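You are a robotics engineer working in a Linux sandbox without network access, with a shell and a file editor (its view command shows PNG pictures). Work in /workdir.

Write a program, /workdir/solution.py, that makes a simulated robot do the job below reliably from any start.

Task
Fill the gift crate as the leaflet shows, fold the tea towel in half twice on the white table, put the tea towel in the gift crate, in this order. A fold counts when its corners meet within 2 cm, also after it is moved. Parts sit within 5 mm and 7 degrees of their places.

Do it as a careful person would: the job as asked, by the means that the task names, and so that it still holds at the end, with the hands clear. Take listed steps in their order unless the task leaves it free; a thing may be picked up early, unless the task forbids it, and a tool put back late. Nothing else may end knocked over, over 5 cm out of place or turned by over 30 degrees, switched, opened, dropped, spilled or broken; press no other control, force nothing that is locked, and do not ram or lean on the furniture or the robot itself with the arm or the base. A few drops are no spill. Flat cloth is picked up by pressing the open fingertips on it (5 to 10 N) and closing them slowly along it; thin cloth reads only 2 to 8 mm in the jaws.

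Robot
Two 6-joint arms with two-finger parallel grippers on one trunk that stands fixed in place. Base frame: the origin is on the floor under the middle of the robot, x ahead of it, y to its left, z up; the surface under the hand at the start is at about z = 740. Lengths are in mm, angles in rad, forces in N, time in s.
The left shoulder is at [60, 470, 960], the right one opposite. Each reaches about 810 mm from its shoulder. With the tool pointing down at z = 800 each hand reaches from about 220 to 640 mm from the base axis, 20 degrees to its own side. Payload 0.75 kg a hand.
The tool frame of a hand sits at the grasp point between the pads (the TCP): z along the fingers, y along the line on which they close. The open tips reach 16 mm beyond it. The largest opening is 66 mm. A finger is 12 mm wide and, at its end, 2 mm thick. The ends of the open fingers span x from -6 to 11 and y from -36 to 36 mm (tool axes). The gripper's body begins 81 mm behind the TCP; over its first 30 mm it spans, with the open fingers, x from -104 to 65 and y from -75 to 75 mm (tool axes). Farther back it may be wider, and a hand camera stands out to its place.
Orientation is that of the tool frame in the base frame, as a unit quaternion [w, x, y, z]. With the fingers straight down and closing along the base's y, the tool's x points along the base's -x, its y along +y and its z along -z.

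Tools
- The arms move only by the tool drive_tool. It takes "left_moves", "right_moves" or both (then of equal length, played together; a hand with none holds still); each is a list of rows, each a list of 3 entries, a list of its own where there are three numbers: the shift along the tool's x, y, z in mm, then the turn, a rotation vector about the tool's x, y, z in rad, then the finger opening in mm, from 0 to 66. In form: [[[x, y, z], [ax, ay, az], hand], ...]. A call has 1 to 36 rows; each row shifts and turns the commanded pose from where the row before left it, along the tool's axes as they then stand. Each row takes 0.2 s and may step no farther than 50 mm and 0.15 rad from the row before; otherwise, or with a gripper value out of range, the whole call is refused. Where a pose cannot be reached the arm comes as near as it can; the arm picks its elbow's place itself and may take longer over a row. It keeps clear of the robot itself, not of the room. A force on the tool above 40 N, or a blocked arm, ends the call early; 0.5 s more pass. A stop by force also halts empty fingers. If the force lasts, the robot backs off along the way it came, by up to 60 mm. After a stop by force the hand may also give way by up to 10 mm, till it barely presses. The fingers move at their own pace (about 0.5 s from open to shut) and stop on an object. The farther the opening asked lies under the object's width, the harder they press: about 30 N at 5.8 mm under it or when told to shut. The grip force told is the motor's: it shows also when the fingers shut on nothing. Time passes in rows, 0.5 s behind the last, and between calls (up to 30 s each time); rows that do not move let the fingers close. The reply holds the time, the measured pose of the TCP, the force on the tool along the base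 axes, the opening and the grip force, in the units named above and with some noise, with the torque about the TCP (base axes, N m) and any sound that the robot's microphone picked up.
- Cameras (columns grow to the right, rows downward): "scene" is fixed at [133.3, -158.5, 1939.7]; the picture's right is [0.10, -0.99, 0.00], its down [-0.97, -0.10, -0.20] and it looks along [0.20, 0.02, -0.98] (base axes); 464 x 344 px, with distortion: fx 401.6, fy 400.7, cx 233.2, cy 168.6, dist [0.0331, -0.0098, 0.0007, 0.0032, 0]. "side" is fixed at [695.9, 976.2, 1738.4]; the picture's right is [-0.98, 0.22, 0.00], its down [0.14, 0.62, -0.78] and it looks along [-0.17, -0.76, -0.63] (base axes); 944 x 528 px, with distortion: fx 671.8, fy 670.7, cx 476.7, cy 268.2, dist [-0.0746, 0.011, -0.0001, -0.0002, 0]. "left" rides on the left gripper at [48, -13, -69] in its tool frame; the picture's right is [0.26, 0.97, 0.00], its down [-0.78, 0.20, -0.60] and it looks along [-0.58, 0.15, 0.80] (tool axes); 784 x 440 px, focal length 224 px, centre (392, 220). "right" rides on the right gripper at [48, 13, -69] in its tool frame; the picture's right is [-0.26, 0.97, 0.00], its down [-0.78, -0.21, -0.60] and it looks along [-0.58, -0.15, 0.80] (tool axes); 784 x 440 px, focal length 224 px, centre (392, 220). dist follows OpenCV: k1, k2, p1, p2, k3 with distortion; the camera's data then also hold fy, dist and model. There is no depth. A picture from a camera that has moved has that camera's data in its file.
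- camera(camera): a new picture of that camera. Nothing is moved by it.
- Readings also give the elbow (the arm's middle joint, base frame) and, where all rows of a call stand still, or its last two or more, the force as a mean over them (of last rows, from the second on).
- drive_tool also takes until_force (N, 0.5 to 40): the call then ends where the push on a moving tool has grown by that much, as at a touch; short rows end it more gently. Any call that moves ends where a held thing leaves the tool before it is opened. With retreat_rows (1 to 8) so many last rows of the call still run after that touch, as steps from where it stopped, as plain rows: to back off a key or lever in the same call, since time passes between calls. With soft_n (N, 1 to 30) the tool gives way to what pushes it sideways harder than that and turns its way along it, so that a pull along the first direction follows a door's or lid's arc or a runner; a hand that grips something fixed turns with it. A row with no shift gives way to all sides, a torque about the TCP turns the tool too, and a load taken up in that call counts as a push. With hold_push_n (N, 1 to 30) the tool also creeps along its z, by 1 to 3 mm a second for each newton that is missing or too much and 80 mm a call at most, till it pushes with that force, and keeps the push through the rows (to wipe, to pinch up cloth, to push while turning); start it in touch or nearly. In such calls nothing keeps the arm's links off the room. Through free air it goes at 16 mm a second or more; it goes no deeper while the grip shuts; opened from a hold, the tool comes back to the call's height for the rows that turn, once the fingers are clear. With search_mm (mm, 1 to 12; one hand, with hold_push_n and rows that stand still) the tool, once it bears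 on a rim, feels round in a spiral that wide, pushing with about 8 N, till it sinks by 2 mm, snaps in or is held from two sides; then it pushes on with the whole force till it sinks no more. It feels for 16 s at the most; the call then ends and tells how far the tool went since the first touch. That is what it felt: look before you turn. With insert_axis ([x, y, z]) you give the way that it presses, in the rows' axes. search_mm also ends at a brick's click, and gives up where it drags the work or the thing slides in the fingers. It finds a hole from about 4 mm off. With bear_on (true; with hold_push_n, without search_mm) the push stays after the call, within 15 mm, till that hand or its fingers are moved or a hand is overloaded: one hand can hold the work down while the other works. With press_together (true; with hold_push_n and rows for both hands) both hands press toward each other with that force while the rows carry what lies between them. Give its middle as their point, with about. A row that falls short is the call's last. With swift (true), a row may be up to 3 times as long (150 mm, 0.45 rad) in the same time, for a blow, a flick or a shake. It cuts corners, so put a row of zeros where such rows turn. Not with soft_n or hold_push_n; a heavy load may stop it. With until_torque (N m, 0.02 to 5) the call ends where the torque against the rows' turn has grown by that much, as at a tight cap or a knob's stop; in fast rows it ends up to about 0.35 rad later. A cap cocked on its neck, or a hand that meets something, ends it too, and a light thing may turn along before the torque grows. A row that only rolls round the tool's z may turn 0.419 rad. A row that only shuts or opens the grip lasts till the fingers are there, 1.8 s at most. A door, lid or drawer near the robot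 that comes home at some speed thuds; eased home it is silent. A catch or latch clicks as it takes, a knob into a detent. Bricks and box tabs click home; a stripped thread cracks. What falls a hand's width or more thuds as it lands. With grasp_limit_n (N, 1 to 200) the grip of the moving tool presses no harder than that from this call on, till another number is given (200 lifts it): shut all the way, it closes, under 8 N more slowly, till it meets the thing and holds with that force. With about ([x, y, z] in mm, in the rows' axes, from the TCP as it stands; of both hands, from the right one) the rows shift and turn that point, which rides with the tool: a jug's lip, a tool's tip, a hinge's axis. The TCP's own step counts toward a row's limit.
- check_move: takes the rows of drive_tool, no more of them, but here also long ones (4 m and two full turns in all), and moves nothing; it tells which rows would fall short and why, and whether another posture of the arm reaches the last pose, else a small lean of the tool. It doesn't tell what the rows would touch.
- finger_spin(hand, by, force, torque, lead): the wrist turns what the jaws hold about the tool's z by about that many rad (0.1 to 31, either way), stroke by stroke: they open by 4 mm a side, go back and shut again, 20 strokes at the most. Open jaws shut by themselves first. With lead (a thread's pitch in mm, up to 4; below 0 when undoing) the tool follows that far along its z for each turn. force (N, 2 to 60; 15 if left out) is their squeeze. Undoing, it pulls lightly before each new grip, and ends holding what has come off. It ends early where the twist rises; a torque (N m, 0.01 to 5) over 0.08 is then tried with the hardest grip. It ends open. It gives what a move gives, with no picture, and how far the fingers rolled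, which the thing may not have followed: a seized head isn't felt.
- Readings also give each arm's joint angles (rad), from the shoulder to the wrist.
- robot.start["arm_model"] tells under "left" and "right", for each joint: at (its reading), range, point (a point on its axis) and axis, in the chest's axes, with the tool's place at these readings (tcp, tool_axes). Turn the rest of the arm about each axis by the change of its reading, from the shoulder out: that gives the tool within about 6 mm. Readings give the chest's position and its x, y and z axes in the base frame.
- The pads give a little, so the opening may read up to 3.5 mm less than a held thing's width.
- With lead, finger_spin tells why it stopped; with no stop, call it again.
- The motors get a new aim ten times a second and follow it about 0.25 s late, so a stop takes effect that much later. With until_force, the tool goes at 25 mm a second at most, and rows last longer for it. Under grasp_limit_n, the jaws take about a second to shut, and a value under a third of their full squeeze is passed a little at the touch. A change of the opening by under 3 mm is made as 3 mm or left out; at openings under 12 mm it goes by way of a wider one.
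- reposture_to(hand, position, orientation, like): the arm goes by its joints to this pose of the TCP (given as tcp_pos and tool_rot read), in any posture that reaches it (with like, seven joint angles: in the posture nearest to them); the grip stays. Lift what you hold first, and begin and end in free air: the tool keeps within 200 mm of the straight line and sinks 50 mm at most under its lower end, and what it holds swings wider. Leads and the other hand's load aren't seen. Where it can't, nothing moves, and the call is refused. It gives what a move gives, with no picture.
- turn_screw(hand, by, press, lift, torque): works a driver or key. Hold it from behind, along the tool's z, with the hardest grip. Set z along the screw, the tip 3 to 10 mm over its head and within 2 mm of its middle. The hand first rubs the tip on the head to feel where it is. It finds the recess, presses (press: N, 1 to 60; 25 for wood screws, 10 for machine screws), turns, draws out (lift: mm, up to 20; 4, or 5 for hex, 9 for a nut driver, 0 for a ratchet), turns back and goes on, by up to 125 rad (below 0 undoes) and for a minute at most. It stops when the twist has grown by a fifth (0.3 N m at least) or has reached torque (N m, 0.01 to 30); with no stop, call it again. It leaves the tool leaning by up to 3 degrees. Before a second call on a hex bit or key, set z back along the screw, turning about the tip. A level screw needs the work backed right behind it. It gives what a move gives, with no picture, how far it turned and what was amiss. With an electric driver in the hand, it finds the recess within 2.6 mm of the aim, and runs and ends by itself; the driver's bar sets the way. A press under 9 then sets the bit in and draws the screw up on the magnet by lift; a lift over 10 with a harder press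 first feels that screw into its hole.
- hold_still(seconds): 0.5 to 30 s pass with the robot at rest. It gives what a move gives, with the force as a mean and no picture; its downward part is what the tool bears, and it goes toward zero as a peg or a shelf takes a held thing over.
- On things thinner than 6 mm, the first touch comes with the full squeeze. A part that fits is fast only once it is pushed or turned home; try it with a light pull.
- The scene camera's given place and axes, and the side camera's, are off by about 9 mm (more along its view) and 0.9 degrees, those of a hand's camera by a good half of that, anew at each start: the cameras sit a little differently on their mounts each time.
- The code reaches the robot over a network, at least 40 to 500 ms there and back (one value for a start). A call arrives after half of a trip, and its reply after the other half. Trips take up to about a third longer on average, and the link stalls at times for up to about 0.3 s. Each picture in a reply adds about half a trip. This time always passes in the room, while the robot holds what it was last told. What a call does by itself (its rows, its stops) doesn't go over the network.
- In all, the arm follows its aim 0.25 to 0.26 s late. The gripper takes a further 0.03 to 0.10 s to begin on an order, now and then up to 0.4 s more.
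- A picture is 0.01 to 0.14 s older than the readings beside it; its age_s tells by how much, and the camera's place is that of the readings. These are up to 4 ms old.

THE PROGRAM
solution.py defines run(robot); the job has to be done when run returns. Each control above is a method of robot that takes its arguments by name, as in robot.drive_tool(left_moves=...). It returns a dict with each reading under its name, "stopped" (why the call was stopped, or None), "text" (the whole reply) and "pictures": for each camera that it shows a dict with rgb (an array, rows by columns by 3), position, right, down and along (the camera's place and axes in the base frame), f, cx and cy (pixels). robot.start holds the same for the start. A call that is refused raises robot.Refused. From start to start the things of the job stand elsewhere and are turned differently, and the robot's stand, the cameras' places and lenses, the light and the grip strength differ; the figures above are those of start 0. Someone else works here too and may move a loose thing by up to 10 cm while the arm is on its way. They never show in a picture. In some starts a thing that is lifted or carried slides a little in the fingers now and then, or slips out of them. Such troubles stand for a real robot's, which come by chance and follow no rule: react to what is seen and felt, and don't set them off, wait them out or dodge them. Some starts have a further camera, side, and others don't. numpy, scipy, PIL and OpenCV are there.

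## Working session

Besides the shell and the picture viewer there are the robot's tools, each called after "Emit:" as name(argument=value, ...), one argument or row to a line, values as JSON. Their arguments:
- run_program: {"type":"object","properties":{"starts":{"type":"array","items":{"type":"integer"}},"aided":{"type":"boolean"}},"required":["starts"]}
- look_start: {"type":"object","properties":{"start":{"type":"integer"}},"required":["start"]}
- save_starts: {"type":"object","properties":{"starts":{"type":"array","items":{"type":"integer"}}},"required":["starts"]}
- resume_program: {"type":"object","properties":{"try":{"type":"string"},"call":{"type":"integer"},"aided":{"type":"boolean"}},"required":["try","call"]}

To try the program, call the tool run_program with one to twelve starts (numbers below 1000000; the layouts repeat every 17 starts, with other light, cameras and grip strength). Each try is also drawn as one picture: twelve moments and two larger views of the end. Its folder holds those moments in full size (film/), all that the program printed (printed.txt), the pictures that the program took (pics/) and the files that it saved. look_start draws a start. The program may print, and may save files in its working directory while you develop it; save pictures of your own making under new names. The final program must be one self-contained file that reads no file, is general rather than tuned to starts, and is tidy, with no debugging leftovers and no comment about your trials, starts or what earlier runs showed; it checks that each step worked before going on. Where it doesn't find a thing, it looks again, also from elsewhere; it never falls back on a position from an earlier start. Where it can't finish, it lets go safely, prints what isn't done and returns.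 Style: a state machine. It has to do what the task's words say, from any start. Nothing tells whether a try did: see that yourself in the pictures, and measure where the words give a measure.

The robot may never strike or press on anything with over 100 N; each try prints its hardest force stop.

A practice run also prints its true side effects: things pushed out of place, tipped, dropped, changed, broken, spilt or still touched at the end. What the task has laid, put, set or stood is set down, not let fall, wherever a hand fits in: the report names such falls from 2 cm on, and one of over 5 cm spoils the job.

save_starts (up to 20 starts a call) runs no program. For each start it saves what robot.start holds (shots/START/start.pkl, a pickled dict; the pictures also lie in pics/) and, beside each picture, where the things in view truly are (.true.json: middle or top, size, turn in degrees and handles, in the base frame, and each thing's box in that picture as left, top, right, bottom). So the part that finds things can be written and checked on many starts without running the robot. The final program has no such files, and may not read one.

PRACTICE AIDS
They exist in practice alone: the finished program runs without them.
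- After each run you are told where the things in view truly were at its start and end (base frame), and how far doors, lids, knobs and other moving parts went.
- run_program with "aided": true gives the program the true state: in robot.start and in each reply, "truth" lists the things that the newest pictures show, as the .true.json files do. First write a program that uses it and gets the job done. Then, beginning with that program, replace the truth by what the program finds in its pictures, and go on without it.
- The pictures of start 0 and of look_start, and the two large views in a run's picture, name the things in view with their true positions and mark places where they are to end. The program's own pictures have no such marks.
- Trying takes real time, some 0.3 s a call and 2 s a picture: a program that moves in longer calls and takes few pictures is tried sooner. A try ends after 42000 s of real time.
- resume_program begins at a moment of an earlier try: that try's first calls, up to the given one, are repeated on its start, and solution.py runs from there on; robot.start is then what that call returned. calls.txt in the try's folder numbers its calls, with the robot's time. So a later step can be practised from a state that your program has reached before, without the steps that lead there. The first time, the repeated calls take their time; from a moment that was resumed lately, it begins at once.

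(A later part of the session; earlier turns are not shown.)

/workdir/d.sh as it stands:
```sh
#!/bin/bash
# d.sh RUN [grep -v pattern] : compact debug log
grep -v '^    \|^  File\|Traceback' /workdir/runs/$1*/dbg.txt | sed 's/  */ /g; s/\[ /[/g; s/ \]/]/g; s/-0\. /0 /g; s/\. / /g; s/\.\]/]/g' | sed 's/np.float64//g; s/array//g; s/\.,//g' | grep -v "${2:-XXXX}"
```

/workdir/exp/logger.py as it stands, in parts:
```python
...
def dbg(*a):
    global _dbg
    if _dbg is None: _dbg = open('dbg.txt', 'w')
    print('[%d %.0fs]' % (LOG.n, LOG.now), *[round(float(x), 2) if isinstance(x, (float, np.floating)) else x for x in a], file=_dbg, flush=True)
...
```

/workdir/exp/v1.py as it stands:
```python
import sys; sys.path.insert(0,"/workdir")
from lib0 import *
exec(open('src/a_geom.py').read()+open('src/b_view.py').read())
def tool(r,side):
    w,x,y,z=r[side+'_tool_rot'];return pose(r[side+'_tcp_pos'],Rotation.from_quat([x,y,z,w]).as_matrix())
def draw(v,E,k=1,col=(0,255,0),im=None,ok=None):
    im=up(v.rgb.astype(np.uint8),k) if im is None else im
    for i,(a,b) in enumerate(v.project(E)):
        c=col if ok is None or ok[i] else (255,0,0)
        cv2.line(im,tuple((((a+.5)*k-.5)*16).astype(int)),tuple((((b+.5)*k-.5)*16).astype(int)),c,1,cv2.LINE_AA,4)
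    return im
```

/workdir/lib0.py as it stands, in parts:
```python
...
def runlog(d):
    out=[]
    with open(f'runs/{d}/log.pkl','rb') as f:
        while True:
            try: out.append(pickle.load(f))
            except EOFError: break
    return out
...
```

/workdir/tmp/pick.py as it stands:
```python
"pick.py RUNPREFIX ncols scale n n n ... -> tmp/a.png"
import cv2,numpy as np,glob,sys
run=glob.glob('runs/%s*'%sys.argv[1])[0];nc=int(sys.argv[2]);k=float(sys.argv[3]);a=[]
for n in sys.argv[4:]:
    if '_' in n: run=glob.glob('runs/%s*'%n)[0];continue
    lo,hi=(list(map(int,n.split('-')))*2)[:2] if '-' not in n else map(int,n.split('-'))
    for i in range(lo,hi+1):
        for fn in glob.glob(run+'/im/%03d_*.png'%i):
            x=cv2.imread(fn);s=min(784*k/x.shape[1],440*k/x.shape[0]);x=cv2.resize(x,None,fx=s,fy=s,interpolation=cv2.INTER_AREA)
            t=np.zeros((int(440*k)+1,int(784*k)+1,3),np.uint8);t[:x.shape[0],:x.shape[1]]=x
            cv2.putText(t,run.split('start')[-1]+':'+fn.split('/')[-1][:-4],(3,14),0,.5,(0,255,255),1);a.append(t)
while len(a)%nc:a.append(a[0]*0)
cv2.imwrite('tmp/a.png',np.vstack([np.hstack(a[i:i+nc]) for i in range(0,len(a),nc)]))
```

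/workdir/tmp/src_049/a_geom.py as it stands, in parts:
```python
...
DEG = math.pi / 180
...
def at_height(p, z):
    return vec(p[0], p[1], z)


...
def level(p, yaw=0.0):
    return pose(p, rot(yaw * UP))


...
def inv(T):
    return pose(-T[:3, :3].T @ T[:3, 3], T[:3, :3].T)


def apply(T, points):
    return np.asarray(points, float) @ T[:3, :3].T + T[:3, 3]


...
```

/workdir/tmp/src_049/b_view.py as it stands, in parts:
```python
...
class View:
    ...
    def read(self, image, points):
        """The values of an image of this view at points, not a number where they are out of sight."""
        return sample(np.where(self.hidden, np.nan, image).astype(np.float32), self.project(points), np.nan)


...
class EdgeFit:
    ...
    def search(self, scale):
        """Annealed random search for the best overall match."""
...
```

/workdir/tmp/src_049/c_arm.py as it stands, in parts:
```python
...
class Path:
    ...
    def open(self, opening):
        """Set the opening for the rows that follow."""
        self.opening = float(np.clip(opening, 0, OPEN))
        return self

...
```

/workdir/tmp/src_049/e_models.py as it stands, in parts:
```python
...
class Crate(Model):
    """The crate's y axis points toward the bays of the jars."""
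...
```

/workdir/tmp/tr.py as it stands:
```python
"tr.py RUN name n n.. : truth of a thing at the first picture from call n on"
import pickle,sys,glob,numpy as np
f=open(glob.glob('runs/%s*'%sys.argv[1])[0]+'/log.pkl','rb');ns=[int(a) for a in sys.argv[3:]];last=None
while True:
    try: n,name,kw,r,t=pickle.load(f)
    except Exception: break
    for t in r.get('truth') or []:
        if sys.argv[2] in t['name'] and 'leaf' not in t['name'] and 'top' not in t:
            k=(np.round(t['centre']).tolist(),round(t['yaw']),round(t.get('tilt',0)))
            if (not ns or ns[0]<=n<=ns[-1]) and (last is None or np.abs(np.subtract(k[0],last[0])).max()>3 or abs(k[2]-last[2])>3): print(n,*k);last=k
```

```bash
cd /workdir; for s in 129 131; do ./d.sh 049_start$s ' off \|route' | grep -a -A12 -m1 'pick spoon' | cut -c1-130; done; grep -a -h 'pick spoon' runs/049*/dbg.txt | sed 's/^\[[^]]*\] //' | sort | uniq -c;  python3 tmp/tr.py 049_start129 'syrup dipper' 180 225 | head -20
```

```text
[191 274s] pick spoon left [5 0 44]/65/w7
[193 281s] sight spoon 44 0.72 [-1.7 -3.9 -1.9 -0.8 -0.5 -0.3] err [-5.6 -6.2 -2 0.6 0.9 0]
[195 284s] sight spoon 50 0.41 [2.5 1.4 -0.6 -0.2 0.7 0] err [-3.1 -4.7 -2.6 0.7 1.1 0]
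[197 286s] sight spoon 62 0.38 [0.7 0.8 -0.1 -0.3 1.2 0.4] err [-2.5 -3.9 -2.7 1.1 1.9 0]
[199 289s] closed 5.8 [0.9 1.1 -1.6 0 0.1 0]
[201 291s] load left spoon 6.0 58 0.36 [-2.8 0 2.7 0 -3.3 -0.4] err [-1.5 -1.2 -2.2 1.5 1.4 1] [1.9 1.1 -2.2]
[201 291s] == CARRY
[201 291s] == HAND_OVER
[201 291s] hand over [3 0 81]/35/w4 4.72 [360 50 880] -2.36 3.14
[203 298s] load left spoon 6.0 55 0.29 [1.1 -1.5 0 0.2 -1.4 -0] err [-5.2 -4.2 -1.8 1 1 2] [-2 3.6 -1.8]
[205 301s] sight spoon 43 0.66 [2.4 5.7 1.2 0.8 0.1 0.2] err [-1.2 -0.1 1.3 1.4 1.2 2]
[207 303s] sight spoon 46 0.63 [-0.4 -1.4 0.6 -0.6 0.1 0.3] err [-1.7 -1.5 1.8 1.8 0.5 2]
[210 306s] sight spoon 49 0.58 [0.3 0.3 -1.1 0.4 -0.4 1.1] err [-1.5 -1.1 1.8 2.9 1 2]
[247 280s] pick spoon left [5 0 44]/65/w7
[249 288s] sight spoon 46 0.67 [-2.2 -4.2 -1.9 -0.7 -0.4 -0.2] err [-3.6 -2.2 -2 0.2 0.8 0]
[251 291s] sight spoon 52 0.33 [4.4 2.4 -0.7 -0.4 0 0.1] err [0.8 0.1 -2.6 0.2 1.1 0]
[254 293s] sight spoon 64 0.53 [-0.9 1 -0.4 -0.2 1.1 -0.7] err [-0.1 1 -3 -0.4 1.5 0]
[257 296s] closed 5.8 [0.3 -0.7 1.8 0.1 -0.4 -0.3]
[259 298s] load left spoon 5.8 29 0.9 [-2.2 0.3 0.3 0 -3.1 0.1] err [0.1 1.7 -1.5 -0.5 1.8 0] [0.6 -4.7 -1.5]
[259 298s] == CARRY
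[259 298s] == HAND_OVER
[259 298s] hand over [3 0 81]/35/w4 4.69 [360 50 880] -2.09 3.14
[261 304s] load left spoon 5.8 26 0.76 [1.1 -0.4 1.5 0.1 -0.2 -0.1] err [-1.1 -1.7 -1.9 -0.2 0.4 2] [-1.9 -2.2 -1.9]
[263 307s] sight spoon 43 0.72 [0.8 2.2 0.7 2.4 -0.8 0.2] err [-0.3 0.6 -0.2 -0.1 2.9 2]
[265 308s] sight spoon 48 0.7 [-1.9 0 -0.2 0.7 -0.6 0] err [-2.2 0.5 0.6 -0.1 3.7 2]
[268 310s] sight spoon 52 0.62 [0.1 0.2 -0.4 0.2 -0.1 1] err [-2.2 0.7 0.3 1 3.9 2]
      1 pick spoon left [ 0.  6. 53.]/90/w7
      1 pick spoon left [ 0. -4. 36.]/80/w7
      1 pick spoon left [ 0. -4. 38.]/100/w7
      1 pick spoon left [ 2.  6. 53.]/90/w7
      1 pick spoon left [ 4.  4. 53.]/90/w7
      7 pick spoon left [ 5.  3. 53.]/90/w7
      4 pick spoon left [ 5. -0. 44.]/65/w7
      3 pick spoon left [-2.  6. 53.]/90/w7
      1 pick spoon right [ 0. -4. 38.]/100/w7
180 [591.0, 343.0, 800.0] -112 0
200 [592.0, 344.0, 829.0] -110 3
202 [404.0, 96.0, 912.0] 46 5
214 [367.0, 66.0, 756.0] -146 96
```

```bash
cd /workdir; python3 tmp/pick.py 049_start119 3 0.66 369 049_start124 277 049_start103 226 049_start133 214 217 220
```

```text
(no output)
```

View /workdir/tmp/a.png

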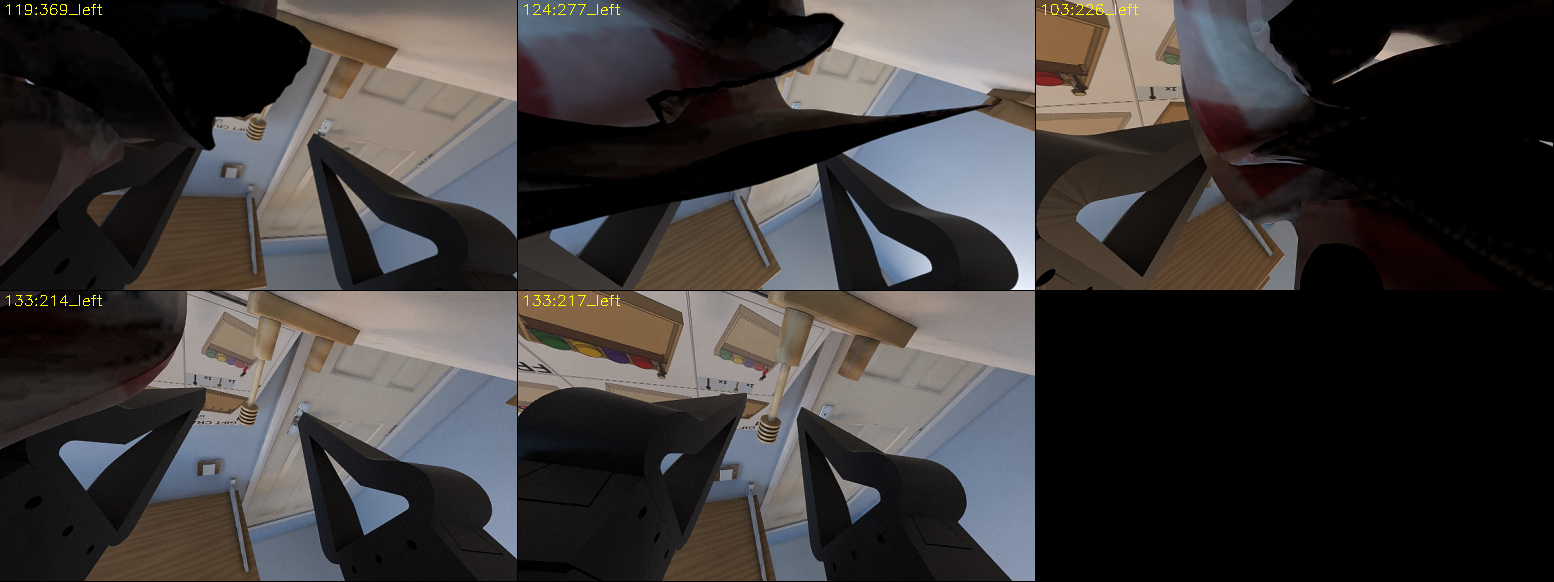

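```bash
cd /workdir; for s in 103 109 119 121 122 124 125 127 129 131 133 134; do echo -n "$s: "; ./d.sh 049_start$s | grep -a 'thread\|hand over' | grep -a 'thread\|w6' | cut -c1-175 | head -4; done; ./d.sh 049_start119 'route' | sed -n '/place divider/,/TROUBLE/p' | head -24 | cut -c1-170
```

```text
103: [37 42s] hand over [2 0 27]/25/w6 2.95 [360 50 880] 1.05 0.0
[66 85s] thread [-0.1 -1.1 25 -0.5 0.3 0] [0.9 1.9 -0.6 -0.3 -0.2 0.2] [6.3 3.6 0.2] [0.4 0.1 24 0 2]
109: [36 42s] hand over [2 0 27]/25/w6 2.18 [400 0 880] 1.31 0.0
[63 88s] thread [0.1 0.6 24.7 -1.1 0.3 -0.3] [1.4 0.3 -0.2 0.1 -0.3 -0] [4.1 5 0.1] [0 -0.6 24 0 1]
119: [36 42s] hand over [2 0 27]/25/w6 3.41 [400 0 880] 1.31 0.0
[67 89s] thread [2.9 1.4 23.8 0.2 -4.4 0.5] [1.8 -1.1 -0.5 -0.4 0.1 0.3] [-3.3 -1.4 0.4] [-0.2 -1 24 1 4]
[92 129s] thread [-1 1.1 25.5 -0.4 3.4 -0.2] [1.5 -1.6 0.1 -0.2 0.4 -0.3] [-3.8 -2.1 2] [0 -2 25 -1 4]
[118 170s] thread [2.4 0.3 25.7 -0.1 -4 0.4] [0.8 -1.3 1.4 -0.2 0.5 0.2] [-3.5 -0.8 -0.1] [0 0 26 0 4]
121: [39 60s] hand over [3 0 28]/45/w6 3.68 [360 50 880] 1.57 0.0
122: [36 45s] hand over [-1 0 27]/15/w6 4.38 [360 -50 880] 1.57 3.14
[66 92s] thread [-0.7 -1.2 26.5 -0.1 0.9 0] [1.5 -1.2 0.7 0 -0.1 -0] [7.9 1.1 0.1] [0.2 0 26 0 1]
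124: [35 40s] hand over [3 0 28]/45/w6 5.86 [360 50 880] 1.57 0.0
[64 85s] thread [-10.3 0.8 26.9 0.6 3.7 -0] [2.6 -0.3 0.7 -0.2 -0.1 0] [-8.1 -3.1 1.5] [-10.1 0.1 26 1 4]
[89 125s] thread [-2.8 0.2 24.4 0.5 4.6 -0.2] [0.3 -0.3 -0.7 0 0.1 0.1] [-8 -1.9 2.2] [-10.4 0.6 25 2 5]
[115 166s] thread [-0.5 0.6 25.1 0.7 -0.4 -0.2] [0.4 -0.3 0 -0.3 0.3 0.1] [-7.4 -2.4 1.4] [-1.4 0.2 24 0 3]
125: [37 41s] hand over [3 0 28]/45/w6 5.92 [360 50 880] 1.57 0.0
[68 90s] thread [13.4 0 26.4 -0.4 -4.2 -0.8] [2.8 -3.5 0.5 -0.6 -0.3 -0.3] [9.4 3.8 -2.7] [5.6 -0.6 26 -1 5]
127: [36 46s] hand over [2 0 27]/25/w6 1.69 [360 -50 880] 1.31 0.0
[66 98s] thread [0.5 -0.7 24.8 -1.4 0.3 0.3] [-0.5 1.4 -1.9 -0.1 -0.1 0.3] [5.1 1.1 0.5] [1.9 0.6 23 0 2]
129: [36 49s] hand over [-1 0 27]/15/w6 3.4 [360 -50 880] 1.57 3.14
[64 105s] thread [1.4 2 26.6 -1.3 -1.4 -0.2] [-1.7 1.1 1.1 0.2 0.1 0.3] [3.6 2.3 -0.3] [-0.9 0.2 25 0 2]
131: [35 39s] hand over [3 0 28]/45/w6 4.44 [360 50 880] 1.57 0.0
[63 82s] thread [-0.3 0.7 26.2 -0.9 -0.3 -0.3] [-0.8 0.8 0.6 0.3 -0.1 -0.1] [0.5 1.3 1.5] [-0.9 0.2 26 1 2]
133: [36 46s] hand over [2 0 27]/25/w6 1.8 [360 50 880] 1.05 0.0
[65 97s] thread [0.5 1.2 26.2 -1.2 0.9 0.4] [-1 2.3 -0.7 0 -0.3 0.2] [1.1 0.2 -0.1] [-0.2 0 25 0 2]
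134: [35 44s] hand over [2 0 27]/25/w6 3.43 [400 0 880] 1.31 0.0
[64 92s] thread [-0.4 1.5 27.7 -0.1 -0.5 -0.1] [1.3 1.4 1.8 0.3 -0.4 0.3] [4.9 4.7 -0.1] [-0.4 -0.9 26 0 2]
[50 57s] place divider 1.73
[53 65s] crate left 138 0.69 [2.3 1 -3.2 0.3 -0.3 0.1]
[54 65s] crate right 31 0.77 [0.2 -0.6 -0.3 -0.1 0 -0.1]
[54 65s] load left divider 4.8 43 0.88 [-1.2 0.3 -1.9 -0.3 -0.3 0.6] err [5.7 -0.4 0.5 0.3 0.5 0] [-0.3 -1 0.5]
[54 65s] load right divider 4.8 31 0.91 [0.6 0.5 0.4 1.8 0.1 -1.2] err [5.8 0 -0.1 0.6 1.7 0] [0.2 -1.1 -0.1]
[55 67s] off [1.3 1 -0.6 0 0 0.1]
[56 67s] off [-0.4 -0.9 -0.2 0.1 0 0.1]
[58 68s] crate left 147 0.66 [0.6 -0.2 -1 0 0 -0]
[59 68s] crate right 29 0.76 [0.1 -0.7 -0.4 -0.1 -0.1 -0]
[59 68s] load left divider 4.8 43 0.9 [-1 0 -0.2 -0.5 -0.1 0.7] err [6.3 -1.6 0.8 0 0.6 2] [-1.3 -1.6 0.8]
[59 68s] load right divider 4.8 30 0.95 [0.3 -0.4 -0.3 -0.2 0.3 -0.4] err [6 -1.1 1 0.5 0.5 2] [-0.8 -1.2 1]
[60 70s] off [-1.7 -0.4 0.7 0 0.1 -0.1]
[61 70s] off [0.8 0.2 -0.4 0 0.1 -0.2]
[66 89s] crate left 104 0.69 [-1.1 -3 -0.6 0 0 0.3]
[67 89s] crate right 24 0.78 [-0.5 -4 -0.9 0.1 -0.3 0.4]
[67 89s] load left divider 4.8 37 0.85 [2.4 0.3 0.1 -0.7 -4.6 1.1] err [5.9 -0.1 -0.4 -1 5.1 4] [1.8 -0.9 -0.4]
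[67 89s] load right divider 4.8 28 0.92 [0.5 -0.6 -0.4 0.3 0.6 -1.1] err [5.2 0.6 -0.2 -0.1 4.4 4] [2.5 -0.2 -0.2]
[67 89s] thread [2.9 1.4 23.8 0.2 -4.4 0.5] [1.8 -1.1 -0.5 -0.4 0.1 0.3] [-3.3 -1.4 0.4] [-0.2 -1 24 1 4]
[67 89s] TROUBLE PLACE one end has missed its slot
[76 98s] place divider 1.73
[79 106s] crate left 148 0.67 [0.7 0.3 -0.7 0 -0.1 0]
[80 106s] crate right 28 0.79 [-0.1 0.4 -0.2 0 0 0.1]
[80 106s] load left divider 4.8 38 0.86 [-3.5 0 -1.7 -0.3 -0.2 0.6] err [6.1 -1.5 1.1 -0.5 0.5 2] [0 -0.8 1.1]
[80 106s] load right divider 4.8 28 0.9 [0.2 0.1 0 -0.1 0.2 -0.3] err [6.2 -1.3 1 -0.1 0.4 2] [0.2 -0.9 1]
```

```bash
cd /workdir; cat runs/022_*/dbg.txt runs/018_*/dbg.txt | grep -a -c 'missed its slot';  cat runs/022_*/dbg.txt runs/018_*/dbg.txt | grep -a -c ' thread '; cat > tmp/th.py <<'E'
exec(open('exp/v2.py').read())
import sys
run,lo,hi,name=sys.argv[1],int(sys.argv[2]),int(sys.argv[3]),sys.argv[4]
for n,nm,kw,r,t in runlog(glob.glob('runs/'+run+'*')[0][5:]):
    if lo<=n<=hi:
        T={t['name']:t for t in r.get('truth') or [] if 'top' not in t}
        print(n,nm,{k[0]:len(v) for k,v in kw.items() if 'moves' in k},r.get('right_tcp_pos'),r.get('right_force'),r.get('right_width'),*[(T[k]['centre'],T[k]['yaw'],T[k]['tilt']) for k in ('gift crate',name) if k in T])
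E
python3 tmp/th.py 049_start124 50 64 'crate divider' | sed 's/\.0\([],]\)/\1/g'; python3 tmp/th.py 049_start125 55 68 'crate divider'| sed 's/\.0\([],]\)/\1/g'
```

```text
5
24
50 camera {} None None None ([410, -189, 760], -174, 0) ([420, -260, 823], 6, 0)
51 camera {} None None None ([410, -189, 760], -174, 0) ([420, -260, 823], 6, 0)
52 drive_tool {'r': 2} [427.4, -261.4, 832.6] [1.9, 0.7, 0.9] 5.0 ([410, -189, 760], -174, 0) ([420, -259, 813], 6, 1)
53 drive_tool {'r': 1} [425.1, -260.2, 834.5] [4.9, 2.5, -0.8] 5.0 ([410, -189, 760], -174, 0) ([418, -258, 815], 6, 0)
54 drive_tool {'r': 1} [425.7, -259.8, 833.3] [7.2, 3.5, -0.6] 5.0 ([410, -189, 760], -174, 0) ([419, -257, 814], 6, 0)
55 camera {} None None None ([410, -189, 760], -174, 0) ([419, -257, 814], 6, 0)
56 camera {} None None None ([410, -189, 760], -174, 0) ([419, -257, 814], 6, 0)
57 drive_tool {'r': 1} [425.1, -259.4, 832] [2, 0.9, -0.5] 5.0 ([410, -189, 760], -174, 0) ([418, -257, 812], 6, 1)
58 drive_tool {'r': 1} [424.9, -260.7, 832.3] [-7.6, -2.5, 0.6] 5.0 ([410, -189, 760], -174, 0) ([418, -258, 813], 6, 0)
59 drive_tool {'r': 1} [427, -259.9, 833.7] [-7.5, -2.8, -0.6] 5.0 ([410, -189, 760], -174, 0) ([420, -258, 814], 6, 0)
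60 drive_tool {'r': 36} [425.8, -263.3, 819.9] [7.7, 3.9, -1.6] 5.0 ([409, -189, 760], -174, 0) ([421, -260, 800], 6, 4)
61 drive_tool {'r': 36} [419.7, -261.4, 816.1] [-6.6, -3.2, 1.2] 5.0 ([402, -191, 760], -175, 0) ([413, -259, 797], 6, 2)
62 drive_tool {'r': 9} [424.5, -260.3, 812.7] [-8.1, -3.1, 1.5] 5.0 ([402, -191, 760], -175, 0) ([418, -258, 793], 6, 4)
63 camera {} None None None ([402, -191, 760], -175, 0) ([418, -258, 793], 6, 4)
64 camera {} None None None ([402, -191, 760], -175, 0) ([418, -258, 793], 6, 4)
55 camera {} None None None ([618, -385, 760], -56, 0) ([672, -346, 819], 124, 0)
56 drive_tool {'r': 1} [665.5, -345, 827.8] [-0.7, 0, 1.8] 4.9 ([618, -385, 760], -56, 0) ([672, -345, 813], 124, 1)
57 drive_tool {'r': 1} [664.3, -348.9, 828.2] [9.8, 5.1, -3] 4.9 ([618, -385, 760], -56, 0) ([671, -349, 813], 124, 1)
58 drive_tool {'r': 1} [666.4, -347.4, 831.5] [-6.9, -2.7, -0.5] 4.9 ([618, -385, 760], -56, 0) ([673, -347, 817], 124, 1)
59 camera {} None None None ([618, -385, 760], -56, 0) ([673, -347, 817], 124, 1)
60 camera {} None None None ([618, -385, 760], -56, 0) ([673, -347, 817], 124, 1)
61 drive_tool {'r': 1} [666.2, -344.6, 829] [1.9, 0.7, 0.3] 4.9 ([618, -385, 760], -56, 0) ([674, -344, 814], 124, 2)
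62 drive_tool {'r': 1} [664.7, -344.5, 829] [-6.9, -3.4, 1.3] 4.9 ([618, -385, 760], -56, 0) ([672, -344, 814], 124, 1)
63 drive_tool {'r': 1} [666.8, -345, 829.4] [-5.3, -1.3, 0.9] 4.9 ([618, -385, 760], -56, 0) ([674, -345, 815], 124, 1)
64 drive_tool {'r': 36} [670.1, -343.7, 820.3] [-7.6, -2.3, 1.4] 4.9 ([618, -385, 760], -56, 0) ([676, -343, 805], 124, 3)
65 drive_tool {'r': 36} [670.6, -351.1, 809] [11, 3.5, -2.7] 4.9 ([618, -385, 760], -56, 0) ([678, -351, 794], 123, 3)
66 drive_tool {'r': 9} [668.5, -351.1, 807.9] [9.4, 3.8, -2.7] 4.9 ([617, -385, 760], -56, 0) ([676, -352, 794], 123, 5)
67 camera {} None None None ([617, -385, 760], -56, 0) ([676, -352, 793], 123, 5)
68 camera {} None None None ([617, -385, 760], -56, 0) ([676, -352, 793], 123, 5)
```

```bash
cd /workdir; for s in 122 125 131; do echo "### $s"; ./d.sh 049_start$s 'route\| off \|crate' | grep -a -B7 'NOT SEATED' | grep -a 'verify' | cut -c1-150; done; cat runs/049*/dbg.txt | grep -a 'verify.*jar' | sed 's/.*true//; s/[][]//g' | awk '{printf "%.1f ", sqrt($1*$1+$2*$2)}'; echo; ./d.sh 049_start134 'route\| off ' | sed -n '/place spoon/,/NEXT_PART/p' | cut -c1-160; python3 tmp/tr.py 049_start134 'jam spoon' 225 500 | tail -8
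```

```text
### 122
[176 222s] verify yellow jar right 4 0.0 [0 0 0 0 0 -0] true [2.4 3.5 -0.5 -21 0]
[180 227s] verify yellow jar right 24 0.81 [2.6 3.6 -0.8 -0.2 0 0] true [2.4 3.5 -0.5 -21 0]
[180 227s] verify yellow jar right 7 0.9 [1.9 3.4 -0.3 -0.2 -0.2 0] true [2.4 3.5 -0.5 -21 0]
[182 229s] verify yellow jar right 7 0.91 [0.5 2.6 -2.2 -0.1 0 0] true [2.4 3.5 -0.5 -21 0]
[182 229s] verify yellow jar right 24 0.75 [3.5 3.9 1.3 0.1 0 -0] true [2.4 3.5 -0.5 -21 0]
### 125
[290 326s] verify yellow jar right 28 0.84 [-1.8 3.1 -1.2 -0.6 0.5 -0] true [-3 4.2 -0.5 20 0]
[294 330s] verify yellow jar right 25 0.89 [-2.7 4.3 -1.1 -0.2 0.2 0] true [-3 4.2 -0.5 20 0]
[294 330s] verify yellow jar right 31 0.83 [-3.6 4.1 -0.5 -0.6 0 0] true [-3 4.2 -0.5 20 0]
[296 332s] verify yellow jar right 31 0.83 [-3.3 3.4 0.2 -0.5 -0.2 -0] true [-3 4.2 -0.5 20 0]
[296 332s] verify yellow jar right 34 0.8 [-2.7 2.8 0.8 -0.9 0.1 -0] true [-3 4.2 -0.5 20 0]
[376 414s] verify green jar right 36 0.88 [3.7 4.4 -0.1 -0.3 0.7 0.1] true [2 3.6 -0.5 -67 0]
[380 418s] verify green jar right 25 0.96 [2.4 3.9 0.6 -0.2 0.2 0] true [2 3.6 -0.5 -67 0]
[380 418s] verify green jar right 34 0.96 [2.9 4.1 -0.1 -0.5 0 0] true [2 3.6 -0.5 -67 0]
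[382 420s] verify green jar right 34 0.96 [2.9 4.2 -0.1 -0.4 -0.1 0] true [2 3.6 -0.5 -67 0]
[382 420s] verify green jar right 34 0.94 [3.7 4.7 0.2 -0.5 0.1 -0] true [2 3.6 -0.5 -67 0]
### 131
[93 118s] verify red jar right 15 0.39 [0.1 -2.5 5 0 0 -0] true [0.6 2.5 -0.5 -42 0]
[97 122s] verify red jar right 14 0.62 [1.8 5.3 -8.5 -0.2 0 0] true [0.6 2.5 -0.5 -42 0]
[97 122s] verify red jar right 20 0.85 [4.9 2.5 -3.4 -0.4 -0.2 -0.1] true [0.6 2.5 -0.5 -42 0]
[99 124s] verify red jar right 20 0.89 [2 2.7 0.1 -0.2 0.1 0] true [0.6 2.5 -0.5 -42 0]
[99 124s] verify red jar right 20 0.71 [0.7 3.6 1.3 -0.2 0.1 0] true [0.6 2.5 -0.5 -42 0]
[185 214s] verify yellow jar right 36 0.78 [2.1 2.6 1.1 -0.3 0.1 -0] true [3 3.2 -0.5 51 0]
[189 219s] verify yellow jar right 10 0.86 [3.9 2.1 -0.7 0 0.1 -0] true [3 3.2 -0.5 51 0]
[189 219s] verify yellow jar right 26 0.8 [4 3.2 0.2 -0.1 0.1 0] true [3 3.2 -0.5 51 0]
[191 221s] verify yellow jar right 26 0.8 [3.5 3.2 0.8 -0.1 0.1 0] true [3 3.2 -0.5 51 0]
[191 221s] verify yellow jar right 22 0.79 [3.3 3.6 0.7 -0.3 0.1 0] true [3 3.2 -0.5 51 0]
0.4 2.3 2.3 2.3 0.6 2.9 1.2 2.1 1.6 2.0 1.4 2.4 1.8 1.5 1.5 1.5 2.4 2.3 1.5 1.5 2.6 2.6 2.6 0.6 4.2 4.2 4.2 4.2 4.2 2.7 2.7 2.7 2.7 2.7 2.2 2.2 2.2 2.6 3.2 1.3 2.7 2.1 5.2 5.2 5.2 5.2 5.2 1.4 4.1 4.1 4.1 4.1 4.1 2.0 1.8 3.1 3.1 3.1 0.9 0.4 1.5 2.1 2.1 2.1 1.3 1.3 1.3 0.6 0.6 0.6 2.6 2.6 2.6 2.6 2.6 0.5 2.1 2.1 2.1 4.4 4.4 4.4 4.4 4.4 2.0 1.8 1.8 1.8 1.0 2.8 2.6 2.5 1.7 0.9 0.6 0.6 0.6 1.5 
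[221 294s] place spoon 0.8
[224 299s] crate left 60 0.69 [0.5 1 -0.5 -0.1 0.1 -0.1]
[225 299s] crate right 77 0.85 [0.7 0.9 -0.6 -0.1 -0.1 -0.1]
[225 299s] load left spoon 3.2 15 0.64 [2.5 0 -1.5 -0.1 9.9 0.1] err [-16.7 -2 2.7 1.2 10 1] [-14.8 0.4 2.7]
[225 299s] load right spoon 3.2 10 0.5 [1 0.6 0.5 -0.5 -0.8 0.5] err [-16.9 -1 1.6 1.2 9.2 1] [-14.9 1.4 1.6]
[228 302s] crate left 54 0.75 [-0.2 0.2 -0.3 0 0 0.1]
[229 302s] crate right 59 0.79 [0.9 0.6 -1 -0.1 0 -0.1]
[229 302s] load left spoon 3.2 14 0.6 [3.5 0 -4.8 0 9.9 -0] err [-28.5 -3.6 1 1.2 9.8 10] [-26.8 0.9 1]
[229 302s] load right spoon 3.2 4 0.0 [0 0 0 0 0 0] err [-28.5 -3.6 1 1.2 9.8 10] [-26.8 0.9 1]
[233 307s] sink 0 0 [1.3 0.5 28.3 0.3 -0.1 -0.2] [-1.8 -1.5 2]
[234 308s] sink 0 0 [0.5 0.7 26 0.3 0.2 0] [-0.4 -0.3 1.6]
[235 309s] sink 0 0 [0.1 0.3 23.7 0.3 0.1 -0.1] [-0.8 0.5 1.4]
[236 310s] sink 0 0 [-0.1 -0.3 21 -0.1 0 0] [-0.8 -0.8 0.9]
[237 311s] sink 0 0 [-0.1 0 8.7 -0.2 -0.1 -0] [-0.2 -0.1 1.8]
[238 313s] sink 0 0 [-0.2 0.8 0.3 0.3 -0.1 -0.2] [-0.7 0.8 2]
[240 316s] == CHECK_PART
[241 316s] crate left 52 0.72 [2 0.4 0.1 0.1 0.1 -0.2]
[242 316s] crate right 72 0.79 [1 0.2 -0.2 0.1 -0.1 -0]
[243 319s] verify spoon left 23 0.5 [-1.6 0.9 -2.4 -0.3 -1.2 -0.1] true [1.5 -4.8 -18.9 82 76]
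[243 319s] verify spoon right 0 0.0 [-1.6 0.9 -2.4 -0.3 -1.2 -0.1] true [1.5 -4.8 -18.9 82 76]
[243 319s] == NEXT_PART
230 [364.0, -104.0, 830.0] -171 10
234 [365.0, -103.0, 825.0] -171 8
236 [365.0, -104.0, 820.0] -171 8
237 [365.0, -104.0, 808.0] -171 8
238 [364.0, -103.0, 800.0] -171 8
239 [349.0, -110.0, 779.0] 85 75
306 [348.0, -324.0, 778.0] 90 76
488 [352.0, -111.0, 779.0] 88 75
```

```bash
cd /workdir; cat > tmp/jr.py <<'E'
exec(open('exp/v2.py').read())
import re
NM={'red':'rhubarb sauce jar','purple':'chia jam jar','yellow':'maple syrup jar','green':'chutney jar'}
A=[]
for d in sorted(glob.glob('runs/049*')):
    L=list(runlog(d[5:]));txt=open(d+'/dbg.txt').read()
    for m in re.finditer(r'\[(\d+) \d+s\] place (\w+) jar(.*?)\[(\d+) \d+s\] (== CHECK_PART|TROUBLE)',txt,re.S):
        if m[5]=='TROUBLE':continue
        n1=int(m[4]);o=[]
        s0=int(re.search(r'\[(\d+) \d+s\] +sink',m[3])[1])
        for n in (s0-1,n1-2,n1-1,n1):
            T={t['name']:t for t in L[n][3].get('truth') or [] if 'top' not in t}
            if NM[m[2]] not in T: o+=[np.nan]*2;continue
            c=T['gift crate'];o+=list(apply(inv(level(at_height(c['centre'],740),c['yaw']*DEG)),T[NM[m[2]]]['centre'])[:2]-Crate.BAYS[m[2]])
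        hops=len(set(re.findall(r'sink (\S+ \S+)',m[3])))
        A.append(o)
        if hops>1 or np.hypot(*o[-2:])>3: print(d[-3:],m[2],np.round(o,1),hops,c['yaw'])
A=np.array(A);print(len(A),np.nanmean(A,0).round(1),np.nanstd(A,0).round(1))
E
python3 tmp/jr.py;  python3 tmp/pick.py 049_start134 3 0.66 224 225 241
```

```text
122 yellow [1.4 3.6 2.4 3.5 2.4 3.5 2.4 3.5] 1 -178.0
124 yellow [-2.   0.1 -3.   0.1 -3.   1.1 -3.   1.1] 1 -177.0
125 yellow [-3.6 -0.2 -3.5  3.4 -3.   4.2 -3.   4.2] 1 -56.0
125 green [-0.3  0.3  2.   3.6  2.   3.6  2.   3.6] 2 -56.0
127 purple [1.8 1.7 1.6 2.7 1.6 2.7 1.6 2.7] 1 -101.0
131 yellow [1.2 1.1 3.  3.2 3.  3.2 3.  3.2] 1 85.0
52 [-0.2 -0.4 -0.1  0.5 -0.2  0.7 -0.2  0.7] [1.4 1.7 1.4 1.6 1.4 1.6 1.5 1.6]
```

View /workdir/tmp/a.png

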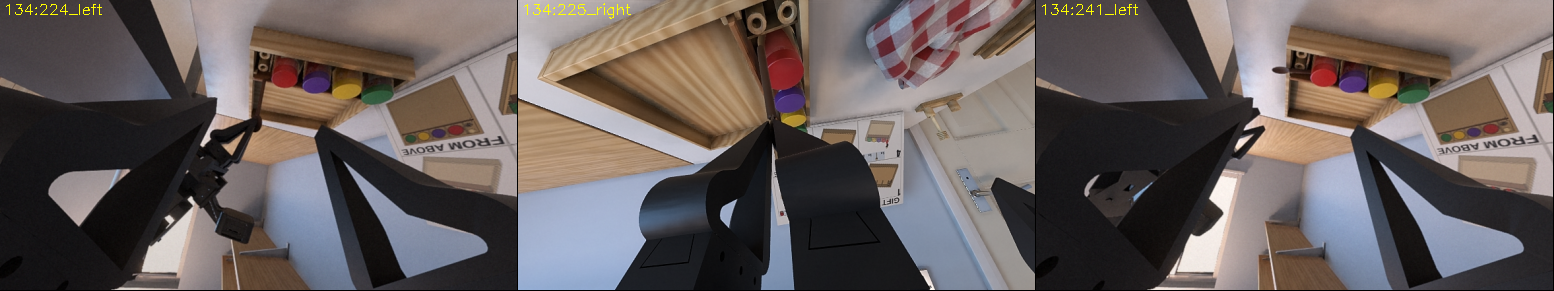

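```bash
cd /workdir; ./d.sh 049_start125 'route\| crate' | sed -n '/^\[94 /,/^\[126 /p' | grep -av 'follow\|==\|search\|confirm' | cut -c1-135; python3 tmp/th.py 049_start125 99 103 'crate divider' | sed 's/\.0\([],]\)/\1/g' | cut -c1-170;  ./d.sh 049_start125 'route\| crate\| off ' | grep -a 'pick\|TROUBLE\|found\|set aside\|GIVE' | sed -n '/pick spoon/,$p' | cut -c1-120 | head -12; ./d.sh 049_start122 | grep -a 'pick\|TROUBLE\|found\|set aside\|GIVE' | sed -n '/pick spoon/,$p' | cut -c1-120 | head -16; ./d.sh 049_start121 | sed -n '/^\[40 /,/^\[58 /p' | grep -a search; cat runs/049*/dbg.txt | grep -a 'verify \(spoon\|dipper\|divider\)' | awk '{printf "%s%s:%s:%s ", substr($4,1,3),substr($5,1,1),$6,$7}'
```

```text
[94 116s] found divider [-3 3.9 0 0.5 90 90]
[94 116s] pick divider right [-76 -3 21]/90/w42
[96 118s] sight divider 57 0.52 [2.3 -6.7 -0.7 0.7 0.3 0.3] err [-0.7 -2.8 -0.7 0.7 89.9 90]
[97 119s] off [5.7 -1.3 8.3 -0.2 -1.2 0.1]
[99 120s] sight divider 75 0.48 [0.1 -1.2 -0.4 0.6 0.6 -0.2] err [-0.6 -4 -1.2 0.5 90 90]
[100 121s] off [1.2 0.3 6.2 -0.3 -0.1 0.1]
[102 123s] STOP stopped in row 1 (right hand): the force on the tool passed its limit at 45 N (the readings are from after the stop); t
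[102 123s] TROUBLE PICK stopped in row 1 (right hand): the force on the tool passed its limit at 45 N (the readings are from after the 
[118 137s] found divider [2.3 -2.4 0 0 90 90]
[118 137s] pick divider right [76 -3 21]/90/w42
[120 139s] sight divider 58 0.52 [-3.7 -0.5 -0.8 0.8 0.6 0.3] err [-1.3 -2.9 -0.8 0.3 90 90]
[121 140s] off [-0.5 -1 6.4 -0.1 -0.7 -1.2]
[123 141s] sight divider 75 0.46 [0.8 -1.5 -0.2 0.1 0.2 -0.1] err [-0.6 -4.4 -1 0.1 90 90]
[124 142s] off [0.2 0.5 5.5 0.2 0.1 0.1]
[126 144s] STOP stopped in row 1 (right hand): the force on the tool passed its limit at 40 N (the readings are from after the stop); t
99 camera {} None None None ([617, -385, 760], -56, 0) ([419, -616, 743], 126, 90)
100 drive_tool {'r': 3} [468, -685.9, 755.8] [-13.1, 6.6, 18.7] 65.5 ([617, -385, 760], -56, 0) ([419, -616, 743], 126, 90)
101 drive_tool {'r': 1} [468.4, -686.3, 755.7] [-14.2, 8.3, 28.4] 66.1 ([617, -385, 760], -56, 0) ([419, -616, 743], 126, 90)
102 drive_tool {'r': 1} [469.6, -692.9, 756.6] [7.8, -3.3, 3.2] 49.7 ([617, -385, 760], -56, 0) ([420, -621, 743], 126, 90)
103 camera {} None None None ([617, -385, 760], -56, 0) ([420, -621, 743], 126, 90)
[409 446s] pick spoon left [2 6 53]/90/w7
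[411 453s] TROUBLE PICK it is not where it was
[427 469s] found spoon [-17.8 9.3 -2.4 20.8 90 104]
[427 469s] pick spoon left [0 -4 36]/80/w7
[449 493s] TROUBLE HAND_OVER the fingers missed it
[469 517s] TROUBLE HAND_OVER the fingers missed it
[489 540s] TROUBLE HAND_OVER the fingers missed it
[510 565s] TROUBLE HAND_OVER the fingers missed it
[525 584s] TROUBLE HAND_OVER it is not where it was
[528 584s] GIVE UP in step HAND_OVER it is not where it was
[534 595s] pick dipper left [6 0 53]/90/w7
[536 599s] TROUBLE PICK it is not where it was
[367 444s] pick spoon left [-2 6 53]/90/w7
[391 476s] TROUBLE PLACE stopped in row 5 (right hand): the held thing left the tool; the commanded pose is now the meas
[407 494s] found spoon [2.2 -1.5 -0.4 -0.1 90 90]
[407 494s] pick spoon right [0 -4 38]/100/w7
[419 507s] set aside [393.31 4.69 743.58]
[425 517s] pick spoon left [0 -4 38]/100/w7
[473 574s] pick dipper left [0 -7 41]/55/w7
[490 597s] TROUBLE HAND_OVER it is not where it was
[505 616s] TROUBLE HAND_OVER it is not where it was
[520 636s] TROUBLE HAND_OVER it is not where it was
[535 655s] TROUBLE HAND_OVER it is not where it was
[550 674s] TROUBLE HAND_OVER it is not where it was
[565 694s] TROUBLE HAND_OVER it is not where it was
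[568 694s] GIVE UP in step HAND_OVER it is not where it was
[51 78s] search left None None
[53 82s] search None 0.5 [764.4 -543.58 743.28]
divl:60:0.83 divr:69:0.9 spol:21:0.9 spor:30:0.74 dipl:18:0.55 dipr:21:0.93 divl:29:0.97 divr:63:0.81 spol:18:0.8 spor:3:0.0 dipl:0:0.0 dipr:22:0.64 divl:24:0.82 divr:69:0.88 spol:11:0.94 spor:31:0.72 spol:19:0.94 spor:28:0.85 dipl:18:0.44 dipr:24:0.68 divl:40:0.84 divr:70:0.8 spol:14:0.99 spor:30:0.8 divl:42:0.65 divr:72:0.39 spol:21:0.98 spor:31:0.71 dipl:0:0.0 dipr:21:0.66 divl:48:0.75 divr:68:0.84 dipl:19:0.65 dipr:15:0.93 divl:36:0.96 divr:63:0.79 spol:13:0.95 spor:6:0.51 divl:63:0.79 divr:72:0.82 spol:14:0.96 spor:3:0.0 divl:45:0.68 divr:69:0.83 spol:18:0.99 spor:30:0.78 dipl:10:0.6 dipr:20:0.84 divl:47:0.68 divr:67:0.78 spol:23:0.5 spor:0:0.0 dipl:3:0.0 dipr:22:0.65 
```

```bash
cd /workdir; python3 tmp/pick.py 049_start121 3 0.66 49-53 049_start125 101 103 049_start127 197-199
```

```text
(no output)
```

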